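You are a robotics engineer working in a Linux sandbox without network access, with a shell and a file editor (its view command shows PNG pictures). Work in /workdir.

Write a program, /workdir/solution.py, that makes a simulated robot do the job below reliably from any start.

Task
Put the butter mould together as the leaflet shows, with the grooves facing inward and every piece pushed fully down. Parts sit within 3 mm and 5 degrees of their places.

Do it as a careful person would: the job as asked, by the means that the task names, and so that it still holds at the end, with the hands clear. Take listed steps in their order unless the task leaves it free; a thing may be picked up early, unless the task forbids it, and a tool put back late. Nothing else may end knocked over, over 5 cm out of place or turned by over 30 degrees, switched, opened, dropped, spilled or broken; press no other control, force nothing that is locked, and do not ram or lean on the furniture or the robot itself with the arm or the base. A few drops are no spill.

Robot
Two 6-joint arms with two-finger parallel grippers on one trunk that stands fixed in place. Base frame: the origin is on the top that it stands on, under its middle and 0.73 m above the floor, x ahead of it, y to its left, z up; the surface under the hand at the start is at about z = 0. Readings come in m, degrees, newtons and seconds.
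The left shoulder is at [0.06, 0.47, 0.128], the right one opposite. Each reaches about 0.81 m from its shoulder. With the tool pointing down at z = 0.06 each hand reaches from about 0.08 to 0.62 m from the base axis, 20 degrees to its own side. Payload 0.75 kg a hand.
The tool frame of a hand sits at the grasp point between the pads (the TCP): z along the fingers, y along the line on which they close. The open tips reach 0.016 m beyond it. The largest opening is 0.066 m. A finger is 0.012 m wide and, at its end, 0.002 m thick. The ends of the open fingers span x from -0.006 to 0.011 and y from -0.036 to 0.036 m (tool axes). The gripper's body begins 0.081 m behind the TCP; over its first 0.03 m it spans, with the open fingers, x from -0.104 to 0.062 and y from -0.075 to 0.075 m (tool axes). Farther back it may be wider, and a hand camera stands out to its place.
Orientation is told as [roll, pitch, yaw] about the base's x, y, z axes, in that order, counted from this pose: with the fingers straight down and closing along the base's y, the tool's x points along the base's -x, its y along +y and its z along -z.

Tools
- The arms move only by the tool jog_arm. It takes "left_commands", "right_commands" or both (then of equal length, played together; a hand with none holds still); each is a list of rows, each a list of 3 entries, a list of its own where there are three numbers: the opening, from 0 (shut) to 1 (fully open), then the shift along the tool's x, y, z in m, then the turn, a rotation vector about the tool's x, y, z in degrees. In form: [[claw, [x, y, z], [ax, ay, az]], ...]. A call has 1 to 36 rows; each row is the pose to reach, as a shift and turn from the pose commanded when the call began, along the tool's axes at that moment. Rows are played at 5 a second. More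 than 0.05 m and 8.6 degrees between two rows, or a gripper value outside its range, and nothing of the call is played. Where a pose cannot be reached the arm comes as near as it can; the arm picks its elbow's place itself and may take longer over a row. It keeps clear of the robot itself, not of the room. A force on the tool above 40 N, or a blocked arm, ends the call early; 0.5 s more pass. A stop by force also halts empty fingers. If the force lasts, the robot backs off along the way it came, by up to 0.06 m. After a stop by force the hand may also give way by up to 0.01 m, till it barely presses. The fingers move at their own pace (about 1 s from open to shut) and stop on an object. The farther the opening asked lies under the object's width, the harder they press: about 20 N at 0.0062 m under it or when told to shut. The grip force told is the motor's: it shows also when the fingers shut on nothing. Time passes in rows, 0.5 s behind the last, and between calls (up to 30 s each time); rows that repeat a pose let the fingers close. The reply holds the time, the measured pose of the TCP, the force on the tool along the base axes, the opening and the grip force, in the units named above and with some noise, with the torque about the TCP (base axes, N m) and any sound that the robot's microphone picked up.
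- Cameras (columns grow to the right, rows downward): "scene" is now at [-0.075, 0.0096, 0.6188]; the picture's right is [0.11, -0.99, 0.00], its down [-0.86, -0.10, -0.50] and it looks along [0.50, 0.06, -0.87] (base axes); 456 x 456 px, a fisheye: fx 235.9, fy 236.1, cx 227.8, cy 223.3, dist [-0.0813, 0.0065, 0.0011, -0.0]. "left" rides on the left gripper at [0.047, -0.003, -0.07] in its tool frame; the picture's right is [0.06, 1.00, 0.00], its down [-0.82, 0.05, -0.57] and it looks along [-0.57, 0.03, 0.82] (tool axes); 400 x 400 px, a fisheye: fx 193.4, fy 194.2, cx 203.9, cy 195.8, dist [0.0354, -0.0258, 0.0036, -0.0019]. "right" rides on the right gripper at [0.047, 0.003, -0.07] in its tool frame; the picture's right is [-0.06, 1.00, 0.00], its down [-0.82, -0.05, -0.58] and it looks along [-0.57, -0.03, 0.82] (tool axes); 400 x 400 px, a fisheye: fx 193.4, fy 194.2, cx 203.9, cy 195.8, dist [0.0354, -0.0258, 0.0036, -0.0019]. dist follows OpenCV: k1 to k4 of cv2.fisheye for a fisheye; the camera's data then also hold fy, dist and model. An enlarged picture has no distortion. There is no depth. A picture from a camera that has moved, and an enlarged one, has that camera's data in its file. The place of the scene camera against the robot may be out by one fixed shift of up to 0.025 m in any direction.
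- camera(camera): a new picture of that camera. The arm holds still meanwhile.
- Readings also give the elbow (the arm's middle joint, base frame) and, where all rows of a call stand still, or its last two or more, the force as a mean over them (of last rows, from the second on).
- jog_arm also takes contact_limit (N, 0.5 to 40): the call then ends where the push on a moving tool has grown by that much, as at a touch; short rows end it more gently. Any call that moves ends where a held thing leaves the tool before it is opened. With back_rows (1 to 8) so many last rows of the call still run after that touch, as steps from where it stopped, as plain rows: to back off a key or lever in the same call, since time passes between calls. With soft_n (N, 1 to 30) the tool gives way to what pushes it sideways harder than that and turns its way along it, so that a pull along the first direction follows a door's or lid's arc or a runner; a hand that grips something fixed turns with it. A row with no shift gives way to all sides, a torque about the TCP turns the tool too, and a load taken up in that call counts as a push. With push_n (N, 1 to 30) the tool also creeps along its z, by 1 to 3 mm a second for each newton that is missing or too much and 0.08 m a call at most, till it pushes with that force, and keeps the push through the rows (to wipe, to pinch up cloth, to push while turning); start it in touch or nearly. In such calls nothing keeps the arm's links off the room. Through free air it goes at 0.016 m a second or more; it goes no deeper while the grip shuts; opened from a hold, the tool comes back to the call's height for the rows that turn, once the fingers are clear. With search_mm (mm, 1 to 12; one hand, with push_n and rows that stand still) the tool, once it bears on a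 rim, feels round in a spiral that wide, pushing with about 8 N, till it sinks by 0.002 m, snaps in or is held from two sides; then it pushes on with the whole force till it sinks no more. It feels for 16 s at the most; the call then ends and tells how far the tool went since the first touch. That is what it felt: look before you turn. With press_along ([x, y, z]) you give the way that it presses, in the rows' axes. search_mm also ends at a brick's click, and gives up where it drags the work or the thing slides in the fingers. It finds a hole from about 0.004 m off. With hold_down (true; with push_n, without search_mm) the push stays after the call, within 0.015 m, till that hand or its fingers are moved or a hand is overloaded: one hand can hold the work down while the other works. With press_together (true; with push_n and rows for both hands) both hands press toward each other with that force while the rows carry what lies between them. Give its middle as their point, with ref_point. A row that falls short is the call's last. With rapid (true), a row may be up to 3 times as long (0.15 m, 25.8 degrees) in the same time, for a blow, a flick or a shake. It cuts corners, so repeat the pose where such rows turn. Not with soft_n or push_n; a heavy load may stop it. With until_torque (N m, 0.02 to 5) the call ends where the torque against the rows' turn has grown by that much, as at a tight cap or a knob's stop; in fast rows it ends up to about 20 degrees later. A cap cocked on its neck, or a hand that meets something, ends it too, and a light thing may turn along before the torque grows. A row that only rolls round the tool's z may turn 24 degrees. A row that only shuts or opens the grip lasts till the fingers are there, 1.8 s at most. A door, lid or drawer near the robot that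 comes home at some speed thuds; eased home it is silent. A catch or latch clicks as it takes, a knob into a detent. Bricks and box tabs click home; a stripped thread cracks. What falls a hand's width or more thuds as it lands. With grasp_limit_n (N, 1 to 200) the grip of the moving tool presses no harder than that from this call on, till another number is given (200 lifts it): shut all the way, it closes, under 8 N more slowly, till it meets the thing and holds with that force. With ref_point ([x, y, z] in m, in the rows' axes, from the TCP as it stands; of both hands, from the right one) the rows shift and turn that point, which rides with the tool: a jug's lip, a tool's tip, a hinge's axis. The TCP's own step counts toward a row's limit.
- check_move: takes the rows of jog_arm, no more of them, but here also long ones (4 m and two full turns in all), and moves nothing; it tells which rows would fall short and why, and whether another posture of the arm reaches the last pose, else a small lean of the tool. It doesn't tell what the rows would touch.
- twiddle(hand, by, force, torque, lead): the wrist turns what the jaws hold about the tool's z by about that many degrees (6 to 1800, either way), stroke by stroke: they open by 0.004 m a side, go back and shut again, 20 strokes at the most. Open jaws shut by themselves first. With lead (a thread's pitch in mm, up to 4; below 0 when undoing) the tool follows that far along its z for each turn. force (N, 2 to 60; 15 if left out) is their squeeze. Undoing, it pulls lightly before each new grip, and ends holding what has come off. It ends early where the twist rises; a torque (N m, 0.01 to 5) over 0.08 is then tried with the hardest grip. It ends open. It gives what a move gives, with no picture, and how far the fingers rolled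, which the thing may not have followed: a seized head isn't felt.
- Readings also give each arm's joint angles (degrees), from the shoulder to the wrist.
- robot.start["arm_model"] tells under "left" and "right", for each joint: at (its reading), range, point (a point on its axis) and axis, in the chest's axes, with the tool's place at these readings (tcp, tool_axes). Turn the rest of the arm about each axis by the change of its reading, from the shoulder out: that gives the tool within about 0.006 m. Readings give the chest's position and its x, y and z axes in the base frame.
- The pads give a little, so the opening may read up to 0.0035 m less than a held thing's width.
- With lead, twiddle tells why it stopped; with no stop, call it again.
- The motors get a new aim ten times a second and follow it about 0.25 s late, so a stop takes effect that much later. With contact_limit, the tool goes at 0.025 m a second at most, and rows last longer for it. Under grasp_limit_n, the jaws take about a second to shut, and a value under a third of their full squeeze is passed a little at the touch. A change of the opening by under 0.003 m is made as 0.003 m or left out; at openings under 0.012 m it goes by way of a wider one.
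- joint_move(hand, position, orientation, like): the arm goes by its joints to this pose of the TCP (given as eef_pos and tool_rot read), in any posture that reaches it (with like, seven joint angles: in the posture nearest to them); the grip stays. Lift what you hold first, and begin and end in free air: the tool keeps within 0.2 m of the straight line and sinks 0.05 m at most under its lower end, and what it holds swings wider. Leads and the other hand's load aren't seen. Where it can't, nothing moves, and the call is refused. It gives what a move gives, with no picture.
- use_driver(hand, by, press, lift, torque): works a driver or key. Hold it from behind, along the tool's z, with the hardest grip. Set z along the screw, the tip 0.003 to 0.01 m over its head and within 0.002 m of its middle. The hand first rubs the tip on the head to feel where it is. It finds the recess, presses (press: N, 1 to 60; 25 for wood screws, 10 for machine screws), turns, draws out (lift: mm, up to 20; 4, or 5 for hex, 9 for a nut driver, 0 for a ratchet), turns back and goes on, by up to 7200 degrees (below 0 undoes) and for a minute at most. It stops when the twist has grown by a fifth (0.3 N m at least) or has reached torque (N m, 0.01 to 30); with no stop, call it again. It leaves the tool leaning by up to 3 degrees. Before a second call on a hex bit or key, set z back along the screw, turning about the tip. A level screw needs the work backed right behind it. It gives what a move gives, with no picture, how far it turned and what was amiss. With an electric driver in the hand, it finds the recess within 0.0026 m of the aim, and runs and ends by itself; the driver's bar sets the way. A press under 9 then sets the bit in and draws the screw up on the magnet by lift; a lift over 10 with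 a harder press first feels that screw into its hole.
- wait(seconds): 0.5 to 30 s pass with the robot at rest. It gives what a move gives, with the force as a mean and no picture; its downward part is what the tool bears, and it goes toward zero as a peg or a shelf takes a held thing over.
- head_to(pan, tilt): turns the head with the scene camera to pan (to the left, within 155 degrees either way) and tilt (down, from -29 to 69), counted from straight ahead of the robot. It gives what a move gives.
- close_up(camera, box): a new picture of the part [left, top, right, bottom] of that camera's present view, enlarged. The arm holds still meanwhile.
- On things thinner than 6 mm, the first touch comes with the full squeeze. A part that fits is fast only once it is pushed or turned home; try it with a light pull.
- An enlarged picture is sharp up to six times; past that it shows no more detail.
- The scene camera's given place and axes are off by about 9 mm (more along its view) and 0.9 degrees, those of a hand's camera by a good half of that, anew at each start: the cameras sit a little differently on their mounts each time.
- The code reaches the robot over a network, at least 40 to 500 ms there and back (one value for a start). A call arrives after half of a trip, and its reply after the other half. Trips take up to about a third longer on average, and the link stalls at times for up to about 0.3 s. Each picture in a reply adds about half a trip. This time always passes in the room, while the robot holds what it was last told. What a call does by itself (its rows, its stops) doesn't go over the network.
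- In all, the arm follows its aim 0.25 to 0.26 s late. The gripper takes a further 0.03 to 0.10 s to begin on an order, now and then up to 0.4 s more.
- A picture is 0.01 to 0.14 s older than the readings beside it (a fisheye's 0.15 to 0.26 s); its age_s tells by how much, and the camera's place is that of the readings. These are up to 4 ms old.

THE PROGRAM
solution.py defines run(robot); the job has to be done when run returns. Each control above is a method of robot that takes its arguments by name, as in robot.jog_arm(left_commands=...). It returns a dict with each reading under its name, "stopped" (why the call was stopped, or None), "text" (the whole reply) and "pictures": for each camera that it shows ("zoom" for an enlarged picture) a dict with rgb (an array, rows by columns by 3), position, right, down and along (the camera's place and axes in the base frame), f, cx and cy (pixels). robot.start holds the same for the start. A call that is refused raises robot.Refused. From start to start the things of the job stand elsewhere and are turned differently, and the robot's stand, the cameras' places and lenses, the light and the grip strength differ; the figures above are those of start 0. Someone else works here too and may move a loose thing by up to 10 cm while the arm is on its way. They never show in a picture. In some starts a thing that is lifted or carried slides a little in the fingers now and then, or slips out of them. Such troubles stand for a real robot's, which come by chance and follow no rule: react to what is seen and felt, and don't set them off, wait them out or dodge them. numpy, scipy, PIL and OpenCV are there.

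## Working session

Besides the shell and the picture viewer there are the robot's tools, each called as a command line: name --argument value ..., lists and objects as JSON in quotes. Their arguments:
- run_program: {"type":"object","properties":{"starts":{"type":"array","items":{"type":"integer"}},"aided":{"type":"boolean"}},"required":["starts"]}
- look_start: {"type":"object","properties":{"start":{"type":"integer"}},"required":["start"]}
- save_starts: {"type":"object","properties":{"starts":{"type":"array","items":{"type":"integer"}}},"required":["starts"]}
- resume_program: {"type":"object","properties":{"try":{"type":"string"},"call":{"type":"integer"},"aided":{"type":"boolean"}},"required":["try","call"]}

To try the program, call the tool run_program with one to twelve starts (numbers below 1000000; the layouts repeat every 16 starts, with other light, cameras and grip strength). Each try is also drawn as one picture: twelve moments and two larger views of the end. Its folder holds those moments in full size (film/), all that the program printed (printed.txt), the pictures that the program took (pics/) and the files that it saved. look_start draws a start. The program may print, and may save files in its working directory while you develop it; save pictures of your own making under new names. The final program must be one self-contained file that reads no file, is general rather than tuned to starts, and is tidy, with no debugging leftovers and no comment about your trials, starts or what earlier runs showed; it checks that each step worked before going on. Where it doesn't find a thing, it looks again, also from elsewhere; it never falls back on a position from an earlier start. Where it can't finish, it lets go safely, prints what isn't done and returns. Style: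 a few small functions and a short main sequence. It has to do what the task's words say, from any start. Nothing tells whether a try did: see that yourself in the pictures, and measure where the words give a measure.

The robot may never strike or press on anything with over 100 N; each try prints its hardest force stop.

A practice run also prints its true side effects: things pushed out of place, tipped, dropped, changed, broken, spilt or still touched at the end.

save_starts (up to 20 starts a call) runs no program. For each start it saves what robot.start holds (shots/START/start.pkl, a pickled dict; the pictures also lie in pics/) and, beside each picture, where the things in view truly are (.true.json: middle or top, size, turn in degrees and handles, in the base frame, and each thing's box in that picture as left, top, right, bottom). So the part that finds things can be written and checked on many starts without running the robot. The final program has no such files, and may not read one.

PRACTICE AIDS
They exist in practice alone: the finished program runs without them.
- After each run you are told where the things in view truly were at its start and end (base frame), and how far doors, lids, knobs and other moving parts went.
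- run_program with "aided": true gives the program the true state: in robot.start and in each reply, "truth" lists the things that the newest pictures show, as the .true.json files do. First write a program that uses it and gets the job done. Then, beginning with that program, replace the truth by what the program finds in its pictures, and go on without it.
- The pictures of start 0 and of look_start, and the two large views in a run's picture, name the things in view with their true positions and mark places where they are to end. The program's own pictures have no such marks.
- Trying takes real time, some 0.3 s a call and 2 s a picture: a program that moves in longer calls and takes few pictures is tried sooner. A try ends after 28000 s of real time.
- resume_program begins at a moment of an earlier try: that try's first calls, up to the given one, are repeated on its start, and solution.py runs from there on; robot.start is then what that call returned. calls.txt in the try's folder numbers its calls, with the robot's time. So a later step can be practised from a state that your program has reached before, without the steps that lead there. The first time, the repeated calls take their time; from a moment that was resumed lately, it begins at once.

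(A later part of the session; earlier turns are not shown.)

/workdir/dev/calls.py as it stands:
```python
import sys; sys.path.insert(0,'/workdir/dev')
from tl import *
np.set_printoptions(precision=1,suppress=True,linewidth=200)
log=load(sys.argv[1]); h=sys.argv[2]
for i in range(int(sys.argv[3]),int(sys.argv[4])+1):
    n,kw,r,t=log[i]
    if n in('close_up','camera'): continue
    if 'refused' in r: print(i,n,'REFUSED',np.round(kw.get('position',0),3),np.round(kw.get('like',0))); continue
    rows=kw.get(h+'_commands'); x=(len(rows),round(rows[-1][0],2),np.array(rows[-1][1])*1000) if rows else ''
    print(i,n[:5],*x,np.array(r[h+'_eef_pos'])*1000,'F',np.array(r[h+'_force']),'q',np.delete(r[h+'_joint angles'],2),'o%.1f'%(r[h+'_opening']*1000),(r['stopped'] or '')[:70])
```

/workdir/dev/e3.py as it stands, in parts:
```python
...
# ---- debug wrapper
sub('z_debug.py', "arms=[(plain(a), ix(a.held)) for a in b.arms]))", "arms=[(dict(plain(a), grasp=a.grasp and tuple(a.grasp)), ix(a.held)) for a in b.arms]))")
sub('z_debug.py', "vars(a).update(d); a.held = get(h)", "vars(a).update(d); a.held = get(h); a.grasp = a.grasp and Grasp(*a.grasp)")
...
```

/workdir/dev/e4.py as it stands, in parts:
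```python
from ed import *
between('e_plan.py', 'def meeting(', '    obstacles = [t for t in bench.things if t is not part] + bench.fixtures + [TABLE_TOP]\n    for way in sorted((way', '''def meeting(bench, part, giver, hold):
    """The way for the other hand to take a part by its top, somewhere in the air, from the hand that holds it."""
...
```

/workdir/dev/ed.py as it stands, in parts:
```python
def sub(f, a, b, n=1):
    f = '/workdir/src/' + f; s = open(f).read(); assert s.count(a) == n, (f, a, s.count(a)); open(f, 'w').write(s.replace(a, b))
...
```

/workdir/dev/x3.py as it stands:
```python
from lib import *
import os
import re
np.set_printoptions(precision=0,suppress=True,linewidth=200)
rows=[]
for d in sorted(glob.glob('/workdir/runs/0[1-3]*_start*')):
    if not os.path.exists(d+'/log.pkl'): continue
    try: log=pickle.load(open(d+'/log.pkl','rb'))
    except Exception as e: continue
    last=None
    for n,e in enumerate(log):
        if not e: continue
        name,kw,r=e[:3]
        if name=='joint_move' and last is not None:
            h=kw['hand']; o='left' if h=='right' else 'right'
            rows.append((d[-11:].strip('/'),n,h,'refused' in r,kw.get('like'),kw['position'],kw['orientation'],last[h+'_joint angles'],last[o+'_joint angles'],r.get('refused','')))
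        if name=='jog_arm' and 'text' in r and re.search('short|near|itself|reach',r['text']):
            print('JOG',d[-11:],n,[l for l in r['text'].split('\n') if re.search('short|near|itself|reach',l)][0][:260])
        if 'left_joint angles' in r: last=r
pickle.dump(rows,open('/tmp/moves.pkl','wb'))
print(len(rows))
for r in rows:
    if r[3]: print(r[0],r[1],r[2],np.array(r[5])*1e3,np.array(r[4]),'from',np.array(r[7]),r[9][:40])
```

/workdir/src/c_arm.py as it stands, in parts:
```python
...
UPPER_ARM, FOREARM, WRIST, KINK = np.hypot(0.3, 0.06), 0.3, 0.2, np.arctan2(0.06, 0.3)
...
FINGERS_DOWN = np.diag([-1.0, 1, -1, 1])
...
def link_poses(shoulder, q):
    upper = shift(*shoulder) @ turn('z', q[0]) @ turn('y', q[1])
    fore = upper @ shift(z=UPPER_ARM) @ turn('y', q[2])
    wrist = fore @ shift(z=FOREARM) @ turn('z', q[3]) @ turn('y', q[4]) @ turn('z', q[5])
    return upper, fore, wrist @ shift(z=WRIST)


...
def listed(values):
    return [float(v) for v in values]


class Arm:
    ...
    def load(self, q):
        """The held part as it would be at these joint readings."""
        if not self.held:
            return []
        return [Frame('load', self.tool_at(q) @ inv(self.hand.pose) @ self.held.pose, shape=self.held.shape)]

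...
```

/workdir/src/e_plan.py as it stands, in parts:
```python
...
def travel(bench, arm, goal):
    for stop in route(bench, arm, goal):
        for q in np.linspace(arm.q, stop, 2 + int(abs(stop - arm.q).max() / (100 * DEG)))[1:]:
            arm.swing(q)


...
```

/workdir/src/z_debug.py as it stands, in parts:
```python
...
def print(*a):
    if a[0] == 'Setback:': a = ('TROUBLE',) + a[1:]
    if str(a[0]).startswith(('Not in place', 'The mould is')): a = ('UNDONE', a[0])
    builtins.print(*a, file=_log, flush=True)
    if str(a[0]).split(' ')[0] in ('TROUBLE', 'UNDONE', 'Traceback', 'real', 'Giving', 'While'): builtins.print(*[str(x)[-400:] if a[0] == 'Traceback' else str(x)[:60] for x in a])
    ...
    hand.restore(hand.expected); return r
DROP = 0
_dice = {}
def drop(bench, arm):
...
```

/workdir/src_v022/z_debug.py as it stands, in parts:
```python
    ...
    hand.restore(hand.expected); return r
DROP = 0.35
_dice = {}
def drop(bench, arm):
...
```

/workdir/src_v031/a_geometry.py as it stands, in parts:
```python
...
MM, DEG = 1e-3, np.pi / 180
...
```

```bash
cd /workdir/dev; python calls.py 037_start74 left 410 424 | cut -c1-170; python calls.py 037_start71 right 484 494 | cut -c1-170; python - <<'E'
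import pickle,numpy as np
np.set_printoptions(precision=0,suppress=True,linewidth=200)
log=pickle.load(open('/workdir/runs/037_start74/log.pkl','rb'))
for n,e in enumerate(log):
    if e and 'refused' in e[2]:
        print(n,e[1],e[2]); r=log[n-1][2]; print(r['left_joint angles'],r['left_eef_pos'],r['right_joint angles'],r['right_eef_pos'])
print([l for l in log[416][2]['text'].split('\n') if not l.startswith(('right_','chest','head','time'))])
E
```

```text
410 joint [446.7  32.1  69.2] F [ 12.6 -13.    1.2] q [ 46.9  50.2  41.1   4.8  84.3 -66.4] o35.9 
411 joint [447.3  38.2  69.9] F [-4.4  5.  -3.7] q [ 46.6  50.   41.3   4.4  85.3 -66.4] o35.9 
412 joint [446.1  32.7  69.9] F [ 13.6 -13.6   1. ] q [ 46.8  49.8  41.7   5.1  84.1 -66.6] o35.9 
413 wait [445.5  32.1  70.4] F [ 12.2 -12.8   0.1] q [ 46.9  49.7  41.7   5.1  84.  -66.6] o35.9 
416 jog_a 6 0.55 [ 1.8 -2.6 28.7] [445.4  28.6  59.7] F [ 2.3 -1.   2.3] q [ 47.2  49.7  43.8   5.   81.1 -66.7] o35.9 
417 wait [444.9  28.5  59. ] F [ 1.9 -1.6  3.3] q [ 47.2  49.8  43.9   5.   81.  -66.7] o35.9 
418 joint [444.8  29.3  58.1] F [-1.6  1.3 -1.8] q [ 47.2  49.8  44.1   4.8  81.  -66.7] o35.9 
419 jog_a 5 0.55 [  3.7   6.3 -46.5] [448.   35.1  94.6] F [ 0.   0.3 -4.5] q [ 46.6  48.9  38.7   4.9  87.3 -66.9] o35.9 
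420 joint [298.7 505.9 242.5] F [5.7 1.1 2.7] q [ -4.8 -24.  111.1  -4.6  90.3  -3.6] o35.9 
484 joint [379.4   9.3 294.4] F [ 7.9 14.3  6.4] q [ 60.8  33.5  32.1 -13.1  88.3 -51.6] o16.8 
485 joint [418.7  -3.3 147.3] F [ 9.4 13.8  1.6] q [  57.    42.9   41.5  -13.7   83.8 -130.6] o16.8 
486 joint [418.4  -3.6 147.6] F [ 4.9  6.5 -0.8] q [  57.    42.7   41.7  -13.7   83.8 -130.7] o16.8 
487 wait [418.3  -3.4 148. ] F [ 3.1  4.6 -1.3] q [  57.1   42.7   41.6  -13.7   83.8 -130.7] o16.8 
491 joint [405.8   8.7 143.2] F [ 8.8 14.5  1.5] q [  58.7   42.6   42.8  -13.5   82.1 -130.8] o16.8 
492 joint [412.1   3.  143. ] F [ 7.5 13.1  1.1] q [  58.    40.9   46.1  -14.1   79.3 -129.9] o16.8 
493 joint [407.5   4.1 149.4] F [-5.2 -6.7 -1.7] q [  58.3   40.9   44.8  -13.7   81.  -130.1] o16.8 
494 joint [414.3   1.5 144.1] F [5.3 9.2 2.2] q [  57.6   41.    45.8  -13.9   79.6 -130. ] o16.8 
493 {'hand': 'left', 'position': [0.3858681222612933, 0.01602052501251565, 0.22828413393943536], 'orientation': [4.237850088321065, 36.57692255978997, 87.7420800967177], 'like': [44.19077646630649, 25.183217316370968, 0.0, 62.04605378235557, 31.04620546449217, 72.35968147483888, 126.34876991425041]} {'refused': 'it found no way there; nothing moved'}
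[50.9, 43.8, 0.0, 47.1, -8.9, 86.1, 45.9] [0.4377, 0.0541, 0.1019] [-7.0, -23.4, 0.0, 111.1, 0.7, 91.6, -7.0] [0.2965, -0.4967, 0.2395]
['left_eef_pos: [0.4454, 0.0286, 0.0597]', 'left_tool_rot: [2.9, -6.7, -113.5]', 'left_force: [2.3, -1.0, 2.3]', 'left_wrist_torque: [0.03, 0.13, 0.02]', 'left_opening: 0.0359', 'left_grip_force: 0.0', 'left_joint angles: [47.2, 49.7, 0.0, 43.8, 5.0, 81.1, -66.7]', 'left_elbow: [0.2419, 0.2739, 0.2761]', "left joints allow a turn about the tool's z of: [100.0, -240.0]"]
```

```bash
cd /workdir/dev; OMP_NUM_THREADS=1 python x3.py 2>&1 | grep -v "JOG\|031_start53" | cut -c1-200; cd ../runs; grep -h "^TROUBLE" 02[8]_*/debug.txt 03*/debug.txt | cut -c1-60 | sed 's/left\|right/X/g; s/row [0-9]*//' | sort | uniq -c | sort -rn
```

```text
15415
020_start23 532 right [397. -34. 237.] [  57.   33.    0.   41.  -13.   92. -131.] from [ 74.  20.   0.  81.  11.  62. 152.] it found no way there; nothing moved
020_start23 541 right [410. -16. 204.] [  57.   37.    0.   41.  -13.   88. -132.] from [ 74.  16.   0.  81.  11.  66. 152.] it found no way there; nothing moved
020_start23 550 right [409. -17. 201.] [  57.   37.    0.   41.  -13.   88. -132.] from [ 74.  12.   0.  81.  11.  70. 153.] it found no way there; nothing moved
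021_start22 353 right [276.  -2. 300.] [ 70.  11.   0.  68. -14.  70. -94.] from [ 59.  46.   0.  48.   6.  78. 143.] it found no way there; nothing moved
022_start23 315 left [402.  40. 215.] [  58.   37.    0.   39.  -19.   96. -115.] from [32. 22.  0. 73. 16. 52. 11.] it found no way there; nothing moved
022_start23 607 right [414. -30. 325.] [  55.   19.    0.   54.  -12.   69. -101.] from [59. 21.  0. 73. -0. 60. 25.] it found no way there; nothing moved
029_start39 735 right [419.  -1. 157.] [  58.   39.    0.   48.  -17.   77. -129.] from [ 73.  28.   0.  52.  11.  65. -51.] it found no way there; nothing moved
031_start55 374 right [417.  -4. 170.] [  57.   40.    0.   43.  -13.   82. -131.] from [ 71.  26.   0.  61.   7.  49. -62.] it found no way there; nothing moved
037_start74 493 left [386.  16. 228.] [ 44.  25.   0.  62.  31.  72. 126.] from [51. 44.  0. 47. -9. 86. 46.] it found no way there; nothing moved
     28 TROUBLE the presser is not where it was expected
     24 TROUBLE the base is not where it was expected
     13 TROUBLE the yoke is not where it was expected
     13 TROUBLE the end board is not where it was expected
      9 TROUBLE the long board is not where it was expected
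      8 TROUBLE no way to get hold of the end board
      8 TROUBLE X arm refused to move: it found no way there; not
      5 TROUBLE X arm stopped: stopped (X hand): the held thin
      3 TROUBLE X arm stopped: stopped in  (X hand): th
      2 TROUBLE the fingers do not get round the yoke
      2 TROUBLE something is in the way of the X hand
      2 TROUBLE X arm stopped: stopped in  (X hand): the 
      2 TROUBLE X arm stopped: stopped (X hand): the held th
      1 TROUBLE the presser did not stay down
      1 TROUBLE the fingers do not get round the long board
      1 TROUBLE no way to get hold of the long board
      1 TROUBLE X arm refused to move: it found no way there; no
```

```bash
cd /workdir; cat src/a_geometry.py src/b_vision.py src/c_arm.py > solution.py; cat >> solution.py <<'E'

def run(robot):
    import pickle
    def go(like, **kw):
        a = np.array(like) * DEG; q = np.array([-a[0], a[1] + KINK, a[3] - KINK, -a[4], a[5], -a[6]])
        pose = link_poses(np.array([.06, .47, .128]), q)[2]
        ang = Rotation.from_matrix((pose @ FINGERS_DOWN)[:3, :3]).as_euler('xyz', degrees=True)
        try:
            r = robot.joint_move(hand='left', position=listed(pose[:3, 3]), orientation=listed(ang), **({} if kw else {'like': listed(like)})); print('ok', np.round(like), r['left_joint angles']); return True
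        except robot.Refused as e: print('refused', np.round(like), kw); return False
    a = np.array(robot.start['left_joint angles']); b = np.array([44.19077646630649, 25.183217316370968, 0.0, 62.04605378235557, 31.04620546449217, 72.35968147483888, 126.34876991425041])
    go(b); go((a + b) / 2); go(b); go(a); go(b); go(a); go(a + .8 * (b - a)); go(a); go(b, free=1)
E
grep -n "^49[0-4] " runs/037_start74/calls.txt | cut -c1-100
```

```text
490:490 652.5 s jog_arm
491:491 652.8 s close_up
492:492 654.5 s joint_move
493:493 656.7 s wait
494:494 659.0 s joint_move
```

resume_program --try "037_start74" --call 492

```text
start 74: the program ran to its end; ended at 663 s after 9 calls; force stops 0; side effects: bm yoke1 is still touched; picture: runs/038_start74/film.png
truly, at the start (base frame, m): mould base middle [0.236, 0.034, 0.017], turned 37.0 degrees; long mould board middle [0.406, 0.369, 0.036], turned -88.0 degrees; end board middle [0.469, 0.311, 0.032], turned -88.0 degrees; mould yoke middle [0.246, -0.196, 0.026], turned -83.0 degrees; long mould board middle [0.346, 0.366, 0.036], turned -88.0 degrees; end board middle [0.464, 0.431, 0.032], turned -88.0 degrees; mould yoke middle [0.444, 0.035, 0.026], turned 155.0 degrees; butter presser middle [0.535, -0.281, 0.025], turned -92.0 degrees; draining rack middle [0.406, 0.369, 0.008], turned -88.0 degrees; leaflet middle [0.625, 0.042, 0.133], turned -91.0 degrees
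truly, at the end (base frame, m): mould base middle [0.236, 0.034, 0.017], turned 37.0 degrees; long mould board middle [0.258, 0.007, 0.05], turned -142.0 degrees; end board middle [0.188, -0.001, 0.054], turned -51.0 degrees; mould yoke middle [0.172, -0.015, 0.071], turned 38.0 degrees; long mould board middle [0.215, 0.062, 0.05], turned 37.0 degrees; end board middle [0.283, 0.072, 0.054], turned 128.0 degrees; mould yoke middle [0.424, 0.116, 0.072], turned 67.0 degrees; butter presser middle [0.535, -0.281, 0.025], turned -92.0 degrees; leaflet middle [0.625, 0.042, 0.133], turned -91.0 degrees; draining rack middle [0.405, 0.369, 0.008], turned -87.0 degrees
refused [ 44.  25.   0.  62.  31.  72. 126.] {}
ok [48. 34.  0. 55. 11. 79. 86.] [47.9, 36.9, 0.0, 54.3, 10.6, 79.5, 85.7]
ok [ 44.  25.   0.  62.  31.  72. 126.] [44.5, 27.3, 0.0, 61.9, 30.3, 72.6, 125.9]
refused [51. 44.  0. 47. -9. 86. 46.] {}
ok [ 44.  25.   0.  62.  31.  72. 126.] [44.5, 27.3, 0.0, 62.1, 30.4, 72.4, 125.9]
refused [51. 44.  0. 47. -9. 86. 46.] {}
ok [ 46.  29.   0.  59.  23.  75. 110.] [45.3, 29.3, 0.0, 60.5, 23.0, 74.9, 110.8]
ok [51. 44.  0. 47. -9. 86. 46.] [50.6, 46.1, 0.0, 47.2, -8.8, 86.1, 46.3]
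refused [ 44.  25.   0.  62.  31.  72. 126.] {'free': 1}
```

```bash
cd /workdir/dev; python - <<'E'
from ed import *
sub('e_plan.py','.max() / (100 * DEG)))[1:]:','.max() / (50 * DEG)))[1:]:')
sub('z_debug.py','DROP = 0\n','DROP = 0.3\n')
E
./build.sh; OMP_NUM_THREADS=1 timeout 500 python smoke.py 027_start26 40 2>&1 | tail -5 | cut -c1-200
```

```text
1800 ../solution.py
real 3 s, cpu 3 s, calls 16 MB 279
replayed to 39
```

run_program --starts '[16,17,18,19,20,21,22,23]'

```text
start 16: the program ran to its end; ended at 582 s after 538 calls; force stops 0; side effects: none; picture: runs/039_start16/film.png
truly, at the start (base frame, m): mould base middle [0.247, 0.038, 0.017], turned -171.0 degrees; long mould board middle [0.251, 0.33, 0.036], turned -110.0 degrees; end board middle [0.286, 0.253, 0.032], turned -110.0 degrees; mould yoke middle [0.473, -0.059, 0.026], turned 139.0 degrees; long mould board middle [0.194, 0.35, 0.036], turned -110.0 degrees; end board middle [0.328, 0.365, 0.032], turned -110.0 degrees; mould yoke middle [0.118, -0.127, 0.026], turned -17.0 degrees; butter presser middle [0.396, -0.207, 0.025], turned 45.0 degrees; draining rack middle [0.251, 0.33, 0.008], turned -110.0 degrees; leaflet middle [0.649, 0.13, 0.133], turned -92.0 degrees
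truly, at the end (base frame, m): mould base middle [0.247, 0.038, 0.017], turned -171.0 degrees; long mould board middle [0.252, 0.005, 0.05], turned -171.0 degrees; end board middle [0.306, 0.048, 0.054], turned 99.0 degrees; mould yoke middle [0.327, 0.05, 0.071], turned -171.0 degrees; long mould board middle [0.242, 0.073, 0.05], turned 8.0 degrees; end board middle [0.188, 0.03, 0.054], turned 99.0 degrees; mould yoke middle [0.168, 0.026, 0.071], turned 9.0 degrees; butter presser middle [0.247, 0.039, 0.093], turned 9.0 degrees; draining rack middle [0.25, 0.33, 0.008], turned -110.0 degrees
UNDONE The mould is put together.
real 639 s, cpu 96 s, calls 539 MB 303

start 17: the program ran to its end; ended at 2549 s after 1610 calls; force stops 0; side effects: none; picture: runs/039_start17/film.png
truly, at the start (base frame, m): mould base middle [0.264, 0.068, 0.017], turned -89.0 degrees; long mould board middle [0.334, 0.364, 0.036], turned -64.0 degrees; end board middle [0.415, 0.337, 0.032], turned -64.0 degrees; mould yoke middle [0.425, -0.076, 0.026], turned 62.0 degrees; long mould board middle [0.28, 0.338, 0.036], turned -64.0 degrees; end board middle [0.362, 0.445, 0.032], turned -64.0 degrees; mould yoke middle [0.19, -0.112, 0.026], turned -92.0 degrees; butter presser middle [0.301, -0.224, 0.025], turned 41.0 degrees; draining rack middle [0.334, 0.364, 0.008], turned -64.0 degrees
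truly, at the end (base frame, m): mould base middle [0.263, 0.068, 0.017], turned -89.0 degrees; long mould board middle [0.298, 0.069, 0.05], turned -89.0 degrees; end board middle [0.28, -0.074, 0.022], turned 1.0 degrees; mould yoke middle [0.425, -0.076, 0.026], turned 62.0 degrees; long mould board middle [0.229, 0.067, 0.05], turned 91.0 degrees; end board middle [0.262, 0.127, 0.054], turned -179.0 degrees; mould yoke middle [0.19, -0.112, 0.026], turned -92.0 degrees; butter presser middle [0.301, -0.224, 0.025], turned 41.0 degrees; draining rack middle [0.337, 0.366, 0.008], turned -65.0 degrees
TROUBLE DROPPED on purpose at [269. 344. 153.]
TROUBLE left arm stopped: stopped in row 5 (left hand): the held thi
TROUBLE DROPPED on purpose at [358. 466.  94.]
TROUBLE DROPPED on purpose at [260.   9. 149.]
TROUBLE the long board is not where it was expected
TROUBLE something is in the way of the left hand
TROUBLE DROPPED on purpose at [349. 524. 244.]
TROUBLE left arm refused to move: it found no way there; nothing mov
TROUBLE left arm refused to move: it found no way there; nothing mov
TROUBLE the long board does not go in
TROUBLE left arm refused to move: it found no way there; nothing mov
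TROUBLE missed the end board
TROUBLE no way to get hold of the end board
TROUBLE no way to get hold of the end board
TROUBLE no way to get hold of the end board
TROUBLE no way to get hold of the end board
TROUBLE no way to get hold of the end board
TROUBLE no way to get hold of the end board
TROUBLE no way to get hold of the end board
Giving up: too many setbacks
UNDONE Not in place: end board, yoke, yoke, presser.
real 3345 s, cpu 1298 s, calls 1611 MB 349

start 18: the program ran to its end; ended at 1365 s after 973 calls; force stops 0; side effects: none; picture: runs/039_start18/film.png
truly, at the start (base frame, m): mould base middle [0.236, -0.158, 0.017], turned -55.0 degrees; long mould board middle [0.15, 0.229, 0.036], turned -110.0 degrees; end board middle [0.187, 0.152, 0.032], turned -110.0 degrees; mould yoke middle [0.447, -0.417, 0.026], turned 71.0 degrees; long mould board middle [0.094, 0.249, 0.036], turned -110.0 degrees; end board middle [0.227, 0.265, 0.032], turned -110.0 degrees; mould yoke middle [0.01, -0.293, 0.026], turned -66.0 degrees; butter presser middle [0.227, -0.37, 0.025], turned 2.0 degrees; leaflet middle [0.507, -0.122, 0.133], turned -84.0 degrees; draining rack middle [0.15, 0.229, 0.008], turned -110.0 degrees
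truly, at the end (base frame, m): mould base middle [0.236, -0.158, 0.017], turned -55.0 degrees; long mould board middle [0.265, -0.138, 0.05], turned -55.0 degrees; end board middle [0.202, -0.109, 0.054], turned -145.0 degrees; mould yoke middle [0.283, -0.223, 0.071], turned -55.0 degrees; long mould board middle [0.208, -0.178, 0.05], turned 125.0 degrees; end board middle [0.271, -0.207, 0.054], turned -145.0 degrees; mould yoke middle [0.19, -0.092, 0.071], turned 126.0 degrees; butter presser middle [0.238, -0.157, 0.093], turned -55.0 degrees; draining rack middle [0.15, 0.228, 0.008], turned -110.0 degrees
TROUBLE DROPPED on purpose at [ 83. 230. 103.]
TROUBLE DROPPED on purpose at [183. 149.  87.]
TROUBLE DROPPED on purpose at [  54. -321.  121.]
TROUBLE DROPPED on purpose at [ 234. -323.   90.]
UNDONE The mould is put together.
real 1398 s, cpu 262 s, calls 974 MB 304

start 19: the program ran to its end; ended at 759 s after 696 calls; force stops 0; side effects: none; picture: runs/039_start19/film.png
truly, at the start (base frame, m): mould base middle [0.333, 0.048, 0.017], turned -115.0 degrees; long mould board middle [0.267, 0.38, 0.036], turned -91.0 degrees; end board middle [0.326, 0.319, 0.032], turned -91.0 degrees; mould yoke middle [0.109, -0.025, 0.026], turned 17.0 degrees; long mould board middle [0.207, 0.381, 0.036], turned -91.0 degrees; end board middle [0.328, 0.439, 0.032], turned -91.0 degrees; mould yoke middle [0.134, 0.108, 0.026], turned -169.0 degrees; butter presser middle [0.35, -0.269, 0.025], turned 63.0 degrees; draining rack middle [0.267, 0.38, 0.008], turned -91.0 degrees; leaflet middle [0.606, 0.1, 0.133], turned -81.0 degrees
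truly, at the end (base frame, m): mould base middle [0.333, 0.048, 0.017], turned -115.0 degrees; long mould board middle [0.365, 0.033, 0.05], turned -115.0 degrees; end board middle [0.308, -0.006, 0.054], turned -26.0 degrees; mould yoke middle [0.299, -0.025, 0.071], turned -116.0 degrees; long mould board middle [0.302, 0.063, 0.05], turned 65.0 degrees; end board middle [0.359, 0.103, 0.054], turned -26.0 degrees; mould yoke middle [0.367, 0.121, 0.071], turned -116.0 degrees; butter presser middle [0.335, 0.05, 0.093], turned 64.0 degrees; draining rack middle [0.267, 0.38, 0.008], turned -91.0 degrees
TROUBLE DROPPED on purpose at [322.  78. 180.]
UNDONE The mould is put together.
real 869 s, cpu 150 s, calls 697 MB 322

start 20: the program ran to its end; ended at 862 s after 767 calls; force stops 0; side effects: none; picture: runs/039_start20/film.png
truly, at the start (base frame, m): mould base middle [0.265, -0.05, 0.017], turned -90.0 degrees; long mould board middle [0.148, 0.239, 0.036], turned -129.0 degrees; end board middle [0.156, 0.155, 0.032], turned -129.0 degrees; mould yoke middle [0.332, -0.22, 0.026], turned -92.0 degrees; long mould board middle [0.101, 0.277, 0.036], turned -129.0 degrees; end board middle [0.232, 0.248, 0.032], turned -129.0 degrees; mould yoke middle [0.429, -0.198, 0.026], turned -178.0 degrees; butter presser middle [0.423, -0.407, 0.025], turned -116.0 degrees; leaflet middle [0.608, -0.097, 0.133], turned -92.0 degrees; draining rack middle [0.148, 0.239, 0.008], turned -129.0 degrees
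truly, at the end (base frame, m): mould base middle [0.265, -0.05, 0.017], turned -90.0 degrees; long mould board middle [0.3, -0.05, 0.05], turned -90.0 degrees; end board middle [0.266, -0.11, 0.054], turned 180.0 degrees; mould yoke middle [0.266, -0.131, 0.071], turned -89.0 degrees; long mould board middle [0.231, -0.05, 0.05], turned 90.0 degrees; end board middle [0.265, 0.01, 0.054], turned 0.0 degrees; mould yoke middle [0.266, 0.031, 0.071], turned -90.0 degrees; butter presser middle [0.266, -0.051, 0.093], turned 90.0 degrees; draining rack middle [0.147, 0.24, 0.008], turned -129.0 degrees
TROUBLE DROPPED on purpose at [146. 246. 102.]
TROUBLE left arm stopped: stopped (left hand): the held thing left t
TROUBLE right arm stopped: stopped in row 5 (right hand): the held t
TROUBLE DROPPED on purpose at [ 445. -354.  115.]
UNDONE The mould is put together.
real 1370 s, cpu 427 s, calls 768 MB 356

start 21: the program ran to its end; ended at 716 s after 645 calls; force stops 0; side effects: none; picture: runs/039_start21/film.png
truly, at the start (base frame, m): mould base middle [0.198, -0.042, 0.017], turned 94.0 degrees; long mould board middle [0.242, 0.248, 0.036], turned -96.0 degrees; end board middle [0.296, 0.183, 0.032], turned -96.0 degrees; mould yoke middle [0.208, -0.251, 0.026], turned -135.0 degrees; long mould board middle [0.182, 0.254, 0.036], turned -96.0 degrees; end board middle [0.307, 0.302, 0.032], turned -96.0 degrees; mould yoke middle [0.18, -0.353, 0.026], turned 56.0 degrees; butter presser middle [0.345, -0.27, 0.025], turned 128.0 degrees; leaflet middle [0.536, -0.115, 0.133], turned -88.0 degrees; draining rack middle [0.242, 0.248, 0.008], turned -96.0 degrees
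truly, at the end (base frame, m): mould base middle [0.198, -0.041, 0.017], turned 94.0 degrees; long mould board middle [0.232, -0.038, 0.05], turned -86.0 degrees; end board middle [0.202, -0.101, 0.054], turned -176.0 degrees; mould yoke middle [0.191, 0.039, 0.071], turned 95.0 degrees; long mould board middle [0.163, -0.044, 0.05], turned 94.0 degrees; end board middle [0.193, 0.019, 0.054], turned 5.0 degrees; mould yoke middle [0.203, -0.122, 0.071], turned 95.0 degrees; butter presser middle [0.198, -0.042, 0.093], turned -86.0 degrees; draining rack middle [0.242, 0.248, 0.008], turned -96.0 degrees
TROUBLE DROPPED on purpose at [189. 256. 115.]
TROUBLE the presser is not where it was expected
UNDONE The mould is put together.
real 819 s, cpu 136 s, calls 646 MB 309

start 22: the program ran to its end; ended at 798 s after 681 calls; force stops 0; side effects: none; picture: runs/039_start22/film.png
truly, at the start (base frame, m): mould base middle [0.224, -0.048, 0.017], turned -81.0 degrees; long mould board middle [0.283, 0.281, 0.036], turned -118.0 degrees; end board middle [0.308, 0.2, 0.032], turned -118.0 degrees; mould yoke middle [0.2, -0.275, 0.026], turned 55.0 degrees; long mould board middle [0.23, 0.309, 0.036], turned -118.0 degrees; end board middle [0.364, 0.307, 0.032], turned -118.0 degrees; mould yoke middle [0.372, -0.35, 0.026], turned -149.0 degrees; butter presser middle [0.393, -0.151, 0.025], turned 105.0 degrees; draining rack middle [0.283, 0.281, 0.008], turned -118.0 degrees; leaflet middle [0.591, -0.076, 0.133], turned -87.0 degrees
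truly, at the end (base frame, m): mould base middle [0.224, -0.048, 0.017], turned -81.0 degrees; long mould board middle [0.258, -0.042, 0.05], turned -81.0 degrees; end board middle [0.233, -0.107, 0.054], turned -171.0 degrees; mould yoke middle [0.236, -0.128, 0.071], turned 100.0 degrees; long mould board middle [0.19, -0.054, 0.05], turned 99.0 degrees; end board middle [0.214, 0.012, 0.054], turned -171.0 degrees; mould yoke middle [0.211, 0.032, 0.071], turned -80.0 degrees; butter presser middle [0.224, -0.048, 0.093], turned 99.0 degrees; draining rack middle [0.283, 0.281, 0.008], turned -118.0 degrees
TROUBLE DROPPED on purpose at [361. 312.  96.]
TROUBLE DROPPED on purpose at [307. 141. 116.]
TROUBLE right arm stopped: stopped (right hand): the held thing left
UNDONE The mould is put together.
real 918 s, cpu 166 s, calls 682 MB 318

start 23: the program ran to its end; ended at 7426 s after 1952 calls; force stops 0; side effects: none; picture: runs/039_start23/film.png
truly, at the start (base frame, m): mould base middle [0.414, 0.084, 0.017], turned -82.0 degrees; long mould board middle [0.356, 0.374, 0.036], turned -78.0 degrees; end board middle [0.426, 0.327, 0.032], turned -78.0 degrees; mould yoke middle [0.263, -0.013, 0.026], turned 176.0 degrees; long mould board middle [0.297, 0.362, 0.036], turned -78.0 degrees; end board middle [0.402, 0.445, 0.032], turned -78.0 degrees; mould yoke middle [0.18, 0.062, 0.026], turned -173.0 degrees; butter presser middle [0.458, -0.208, 0.025], turned -180.0 degrees; draining rack middle [0.356, 0.374, 0.008], turned -78.0 degrees
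truly, at the end (base frame, m): mould base middle [0.414, 0.084, 0.017], turned -82.0 degrees; long mould board middle [0.448, 0.088, 0.05], turned -82.0 degrees; end board middle [0.196, 0.2, 0.037], turned 85.0 degrees; mould yoke middle [0.263, -0.013, 0.026], turned 176.0 degrees; long mould board middle [0.379, 0.079, 0.05], turned 98.0 degrees; end board middle [0.436, 0.185, 0.106], turned 51.0 degrees; mould yoke middle [0.189, 0.181, 0.055], turned -95.0 degrees; butter presser middle [0.458, -0.208, 0.025], turned -180.0 degrees; draining rack middle [0.355, 0.374, 0.008], turned -79.0 degrees
TROUBLE DROPPED on purpose at [446. 209. 185.]
TROUBLE cannot find the end board
TROUBLE cannot find the end board
TROUBLE cannot find the end board
TROUBLE cannot find the end board
TROUBLE DROPPED on purpose at [439. 239. 148.]
TROUBLE the end board is not where it was expected
TROUBLE cannot find the end board
TROUBLE cannot find the end board
TROUBLE cannot find the end board
TROUBLE cannot find the end board
TROUBLE cannot find the end board
TROUBLE cannot find the end board
TROUBLE cannot find the end board
TROUBLE cannot find the end board
TROUBLE cannot find the end board
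TROUBLE cannot find the end board
TROUBLE cannot find the end board
TROUBLE cannot find the end board
TROUBLE cannot find the end board
TROUBLE the end board is not where it was expected
TROUBLE missed the end board
TROUBLE the end board is not where it was expected
TROUBLE cannot find the end board
TROUBLE the end board is not where it was expected
TROUBLE cannot find the end board
TROUBLE cannot find the end board
TROUBLE cannot find the end board
TROUBLE cannot find the end board
TROUBLE cannot find the end board
TROUBLE cannot find the end board
TROUBLE the end board is not where it was expected
TROUBLE cannot find the end board
TROUBLE the end board is not where it was expected
TROUBLE cannot find the end board
TROUBLE the end board is not where it was expected
TROUBLE cannot find the end board
TROUBLE cannot find the end board
TROUBLE cannot find the end board
Giving up: too many setbacks
UNDONE Not in place: end board, end board, yoke, yoke, presser.
real 17936 s, cpu 13436 s, calls 1953 MB 370
```

```bash
cd /workdir/dev; python sum.py 039 17 | cut -c1-700; python sum.py 039 23 | cut -c1-420 | head -16
```

```text
039_start17 |Ll0 ppL !DROP [269. 344. 153.]! 
   HUNT@64 {81 True [276 340 5] [ 0 -0 -63] bottom 5.3 scene l 420/0.95 | left l 243/0.99 merit 0.74} |Ll0 ppLhhsR |Ll0 pp !left arm stopped: stopped in row 5 (left hand): the ! 
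   HUNT@167 {183 True [328 368 5] [ 0 -0 -64] bottom 5.2 scene l 419/0.94 | left l 245/0.98 merit 0.60} |Ll0 ppLhsR |El0 ppL !DROP [358. 466.  94.]! 
   HUNT@265 {281 True [358 449 5] [ 1 -0 -63] bottom 5.6 scene e 171/0.92 | left e 167/0.97 merit 1.12} |El0 ppLhhsR |El0 pp L9/0.9 hhs(11.5 0.7 11.0) hhsR 
   HUNT@450 {467 True [291 71 23] [-20 0 -88] bottom 21.1 scene l 313/0.87 | left l 261/0.88 merit 0.49} |El0(relay) pp L6/0.8 !DROP [260.   9. 149.]! 
   HUNT@495 {510 False [284 47 36] [ 41 -2 -90] bottom 32.2 scene e 111/0.70 | right e 134/0.52 merit 0.24} {510 False [224 25 88] [-38 16 79] bottom 76.8 scene e 190/0.44 | right e 165/0.75 merit 0.35} {517 False [275 55 35] [-32 -3 93] bottom 31.4 scene e 106/0.74 | left e 110/0.25 merit -0.02} {517 True [263 10 32] [-1 1 3] bottom 32.0 scene e 127/0.97 | left e 126/0.98 merit 0.40} |El0(relay) ppL L7/1.0 |Ll0 pp L5/0.9 !the long board is not where it was expected! 
   HUNT@592 {612 True [226 69 26] [-17 0 91] bottom 23.3 scene l 207/0.94 | right l 212/0.95 merit 0.40} L13/1.0 |Ll13 h !something is in the way of the left hand! L33/0.9 |Ll33(relay) !DROP [349. 524. 244.]! 
   HUNT@655 {669 True [278 496 3] [ 4 2 -180] bottom -1.1 scene l 342/0.94 | left l 435/0.86 merit 0.89} |Ll0 pp L4/0.9 hsR |Ll0 ppLhh !left arm refused to move: it found no way there; not! L23/1.0 |Ll23 hs(4.0 1.2 8.9) hhs(4.3 -0.1 8.6) hhs(2.8 0.2 10.0) h !left arm refused to move: it found no way there; not! L42/1.0 |Ll42(relay) L43/1.0 |Ll0 ppLhhs(4.8 0.4 9.6) hhs(4.3 0.3 9.5) hhs(3.4 0.1 9.5) hhs(3.8 -0.2 9.4) hhs(2.2 -0.3 9.3) !the long board does not go in! L25/1.0 |Ll25 hs(4.0 -0.0 9.7) hhs(3.4 1.0 9.9) hhs(1.5 1.2 10.6) h !left arm refused to move: it found no way there; not! L41/1.0 |Ll41(relay) L41/1.0 |Ll0 ppLhs(4.3 0.2 9.1) hhs(4.5 0.2 8.9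) hhs(2.7 0.3 9.3) hhs(4.3 0.8 9.4) hhsR
   HUNT@1505 {1524 False [148 446 11] [ 21 -18 -94] bottom 0.0 scene e 93/0.59 merit 0.07} {1524 True [277 -90 3] [ 42 -0 -178] bottom -0.3 scene e 190/0.99 | right e 171/0.96 merit 1.14} !no way to get hold of the end board! 
   HUNT@1526 {1538 True [277 -90 3] [ 42 -1 -178] bottom -0.6 scene e 189/0.99 | right e 116/0.93 merit 0.94} !no way to get hold of the end board! 
   HUNT@1540 {1552 True [277 -90 2] [-42 1 2] bottom -1.4 scene e 190/0.99 | right e 143/0.96 merit 1.07} !no way to get hold of the end board! 
   HUNT@1554 {1566 True [276 -90 3] [ 42 -1 -178] bottom -0.1 scene e 189/0.99 | right e 116/0.93 merit 0.94} !no way to get hold of the end board! 
   HUNT@1568 {1580 True [277 -90 2] [-42 0 2] bottom -1.1 scene e 190/0.97 | right e 184/0.99 merit 1.23} !no way to get hold of the end board! 
   HUNT@1582 {1594 True [277 -90 3] [ 42 -1 -178] bottom -0.5 scene e 189/1.00 | right e 184/0.99 merit 1.25} !no way to get hold of the end board! 
   HUNT@1596 {1608 True [277 -90 2] [ 42 -0 -178] bottom -1.2 scene e 190/0.97 | right e 116/0.96 merit 0.94} !no way to get hold of the end board! Giving up: too many setbacks UNDONE Not in place: end board, yoke, yoke, presser.
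039_start23 |Ll0 ppLhhsR |Ll10 ppLhhs(2.2 0.9 3.3) hsR |El0 ppL !DROP [446. 209. 185.]! 
   HUNT@228 {241 False [545 205 28] [-55 55 -6] bottom -0.6 scene e 157/0.57 | left e 147/0.37 merit -0.13} {241 False [496 71 31] [ 42 -71 -122] bottom -0.2 scene e 95/0.66 | left e 59/0.66 merit 0.13} {248 False [518 190 28] [ 54 -51 -176] bottom 1.2 scene e 115/0.83 | left e 189/0.53 merit 0.30} {248 False [422 80 59] [ 64 -51 -139] bottom 32.0 scene e 123/0.74 | left e 90/0.41 merit 0.19} !cannot find the end boa
   HUNT@250 {261 False [571 223 29] [-87 55 -22] bottom 0.8 scene e 124/0.52 | left e 120/0.59 merit 0.11} {261 False [565 157 28] [ 32 60 152] bottom -0.1 scene e 190/0.41 | left e 160/0.66 merit 0.11} {268 False [530 207 29] [ 72 -59 164] bottom -0.1 scene e 190/0.77 | left e 189/0.52 merit 0.28} {268 False [392 349 44] [ 64 44 -18] bottom 18.6 scene e 190/0.63 | left e 115/0.61 merit 0.30} !cannot find the end boa
   HUNT@270 {282 False [576 237 20] [ 37 -29 -147] bottom 2.5 scene e 65/0.37 | left e 132/0.49 merit -0.08} {282 False [556 275 3] [-2 7 81] bottom -0.2 scene e 191/0.39 | left e 189/0.52 merit -0.07} {290 False [546 213 13] [-31 20 40] bottom -0.4 scene e 181/0.76 | left e 178/0.40 merit 0.15} {290 False [360 256 28] [ 7 -47 -173] bottom 4.8 scene e 126/0.23 | left e 125/0.70 merit -0.07} !cannot find the end board
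   HUNT@292 {304 False [542 211 15] [-32 24 37] bottom -0.0 scene e 190/0.77 merit 0.34} {304 False [434 97 38] [-33 4 96] bottom 33.6 scene e 111/0.76 | left e 161/0.62 merit 0.38} {311 False [423 57 57] [ 69 -45 -143] bottom 31.6 scene e 123/0.75 | right e 177/0.38 merit 0.13} {311 False [386 344 33] [ 23 -61 -84] bottom 5.1 scene e 190/0.43 | right e 72/0.76 merit 0.17} {318 False [425 46 57] [-63 42 45] bottom 32
   HUNT@319 {331 False [428 72 46] [-46 22 77] bottom 30.6 scene e 191/0.67 merit 0.24} {331 False [498 163 57] [-88 -62 98] bottom 27.2 scene e 113/0.33 | left e 96/0.60 merit -0.07} {339 False [430 72 47] [-45 22 77] bottom 31.8 scene e 189/0.63 | left e 71/0.42 merit 0.23} {339 False [421 81 66] [ 78 42 -15] bottom 41.7 scene e 122/0.61 | left e 134/0.65 merit 0.33} |El0 ppL !DROP [439. 239. 148.]! 
   HUNT@364 {379 True [256 157 5] [ 90 0 167] bottom -0.0 scene e 190/0.79 | left e 189/0.84 merit 0.94} 
   HUNT@364 {388 False [427 96 46] [-44 -19 116] bottom 32.3 scene e 189/0.69 | left e 186/0.66 merit 0.56} {388 True [422 62 58] [ 70 -46 -145] bottom 32.2 scene e 114/0.74 | left e 185/0.73 merit 0.59} |El0(fallen SHOVE) pp 
   HUNT@404 {422 True [257 128 5] [-90 -0 -4] bottom -0.0 scene e 190/0.81 | left e 189/0.95 merit 1.14} |El20(fallen 51) !the end board is not where it was expected! 
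   HUNT@431 {445 False [426 55 66] [-59 39 51] bottom 42.7 scene e 191/0.77 | left e 31/0.26 merit 0.29} {445 False [384 135 82] [-7 87 2] bottom 50.2 scene e 145/0.46 | left e 65/0.91 merit 0.13} {452 False [429 48 52] [-54 35 59] bottom 30.9 scene e 187/0.68 | right e 24/0.67 merit 0.31} {452 False [345 274 21] [67 21 52] bottom 5.4 scene e 154/0.23 | right e 101/0.81 merit -0.01} {458 False [430 54 50] [-51 33 64]
   HUNT@459 {470 False [422 54 58] [-62 42 47] bottom 34.3 scene e 190/0.65 | left e 160/0.42 merit 0.12} {470 False [438 101 33] [ 90 0 -82] bottom 28.0 scene e 54/0.69 | left e 123/0.64 merit 0.28} {476 False [424 50 62] [-81 54 18] bottom 33.1 scene e 93/0.74 | right e 189/0.47 merit 0.14} {476 False [438 101 33] [-89 -1 99] bottom 27.7 scene e 53/0.68 | right e 123/0.76 merit 0.36} {483 False [410 77 61] [ 82 -57
   HUNT@485 {496 False [416 85 60] [-81 49 18] bottom 33.0 scene e 93/0.63 | left e 189/0.32 merit -0.16} {496 False [522 78 22] [-70 36 -7] bottom -0.1 scene e 89/0.28 | left e 105/0.93 merit 0.17} {502 False [421 56 58] [-81 49 18] bottom 31.0 scene e 84/0.61 | right e 185/0.54 merit 0.10} {502 False [434 254 28] [ 1 56 78] bottom 2.3 scene e 151/0.13 | right e 182/0.92 merit -0.04} {509 False [421 62 58] [ 72 -43 
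   HUNT@511 {523 False [430 73 47] [-45 22 78] bottom 31.7 scene e 188/0.66 | left e 13/0.08 merit 0.24} {523 False [561 179 -0] [-2 -5 69] bottom -3.0 scene e 183/0.57 | left e 162/0.60 merit 0.26} {531 False [542 211 15] [ 32 -24 -143] bottom 0.1 scene e 190/0.76 | left e 14/0.43 merit 0.32} {531 False [491 92 29] [ 64 71 -18] bottom -2.4 scene e 80/0.45 | left e 173/0.91 merit 0.57} !cannot find the end board! 
   HUNT@533 {544 False [544 212 14] [-32 22 39] bottom -0.4 scene e 191/0.77 merit 0.34} {544 False [515 86 25] [ 81 -43 151] bottom 0.3 scene e 172/0.40 | left e 56/0.93 merit 0.06} {550 False [430 53 49] [ 41 31 -75] bottom 29.8 scene e 151/0.52 | right e 189/0.65 merit 0.25} {550 False [510 -19 31] [ 67 -66 -147] bottom 0.6 scene e 102/0.32 | right e 135/0.63 merit 0.04} {556 False [537 200 12] [ 32 -17 -138] bott
   HUNT@570 {587 True [247 155 5] [-90 0 159] bottom -0.0 scene e 179/0.86 | left e 158/0.91 merit 1.01} 
   HUNT@570 {595 False [220 101 16] [ 75 -4 161] bottom 8.6 scene e 170/0.78 merit 0.02} {595 False [496 58 32] [ 49 -68 -129] bottom 1.8 scene e 95/0.62 | left e 127/0.72 merit 0.26} {602 False [423 58 57] [-70 45 36] bottom 31.6 scene e 122/0.73 | right e 185/0.44 merit 0.16} {602 False [317 399 12] [36 -5 8] bottom 6.4 scene e 190/0.33 | right e 99/0.80 merit 0.00} {609 False [411 73 59] [-68 55 34] bottom 30.9 sc
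```

```bash
cd /workdir && ls && wc -l src/*.py && cat src/z_debug.py | head -40 && cat dev/build.sh
```

```text
__pycache__
dev
pics
runs
shots
solution.py
src
src_v020
src_v021
src_v022
src_v028
src_v031
src_v1
start0
  202 src/a_geometry.py
  295 src/b_vision.py
  200 src/c_arm.py
  251 src/d_bench.py
  271 src/e_plan.py
  424 src/f_task.py
  157 src/z_debug.py
 1800 total


# ================================================================ development wrapper
import resource, pickle, time, traceback, builtins, copy
from PIL import Image
np.set_printoptions(precision=2, suppress=True, linewidth=170)
RESUME = None
_stream = open('stream.pkl', 'wb'); _log = open('debug.txt', 'w'); _short = []
def print(*a):
    if a[0] == 'Setback:': a = ('TROUBLE',) + a[1:]
    if str(a[0]).startswith(('Not in place', 'The mould is')): a = ('UNDONE', a[0])
    builtins.print(*a, file=_log, flush=True)
    if str(a[0]).split(' ')[0] in ('TROUBLE', 'UNDONE', 'Traceback', 'real', 'Giving', 'While'): builtins.print(*[str(x)[-400:] if a[0] == 'Traceback' else str(x)[:60] for x in a])
class Rec:
    def __init__(self, robot, first=0):
        self.robot = robot; self.log = [('start', {}, robot.start, 0)] + [None] * first; self.start = robot.start; self.Refused = robot.Refused
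    def __getattr__(self, name):
        def call(**kw):
            t = time.time()
            try: r = getattr(self.robot, name)(**kw)
            except self.Refused as e:
                self.log.append((name, kw, {'refused': str(e)}, 0)); raise
            entry = (name, kw, r, time.time() - t)
            if r.get('pictures'):
                pickle.dump((len(self.log), entry), _stream); _stream.flush(); entry = (name, kw, {k: v for k, v in r.items() if k != 'pictures'}, entry[3])
            self.log.append(entry)
            if r.get('stopped'): print('  [stopped]', len(self.log) - 1, r['stopped'])
            return r
        return call
def frames_of(b): return b.everything + [b.scene] + [f for a in b.arms for f in (a.hand, a.grip, a.camera)]
def snapshot(b):
    F = frames_of(b); ix = lambda f: None if f is None else F.index(f)
    plain = lambda o: {k: v for k, v in vars(o).items() if isinstance(v, (np.ndarray, float, int, bool)) or (k == 'aim')}
    return copy.deepcopy(dict(frames=[(f.local, f.home, ix(f.parent)) for f in F], lost=[ix(t) for t in b.lost], bench=plain(b),
                              arms=[(dict(plain(a), grasp=a.grasp and tuple(a.grasp)), ix(a.held)) for a in b.arms]))
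def restore(b, s):
    F = frames_of(b); s = copy.deepcopy(s); get = lambda i: None if i is None else F[i]
    for f, (l, h, p) in zip(F, s['frames']): f.local, f.home, f.parent = l, h, get(p)
    b.lost = {F[i] for i in s['lost']}; vars(b).update(s['bench'])
    for a, (d, h) in zip(b.arms, s['arms']): vars(a).update(d); a.held = get(h); a.grasp = a.grasp and Grasp(*(a.grasp if len(a.grasp) == 5 else a.grasp[:2] + (a.grasp[1] + .018,) + a.grasp[2:]))
#!/bin/bash
cd /workdir/src
if [ "$1" = final ]; then cat [a-y]_*.py | grep -v '  #D$' > ../solution.py; else cat [a-z]_*.py > ../solution.py; fi
python -m py_compile ../solution.py && wc -l ../solution.py
```

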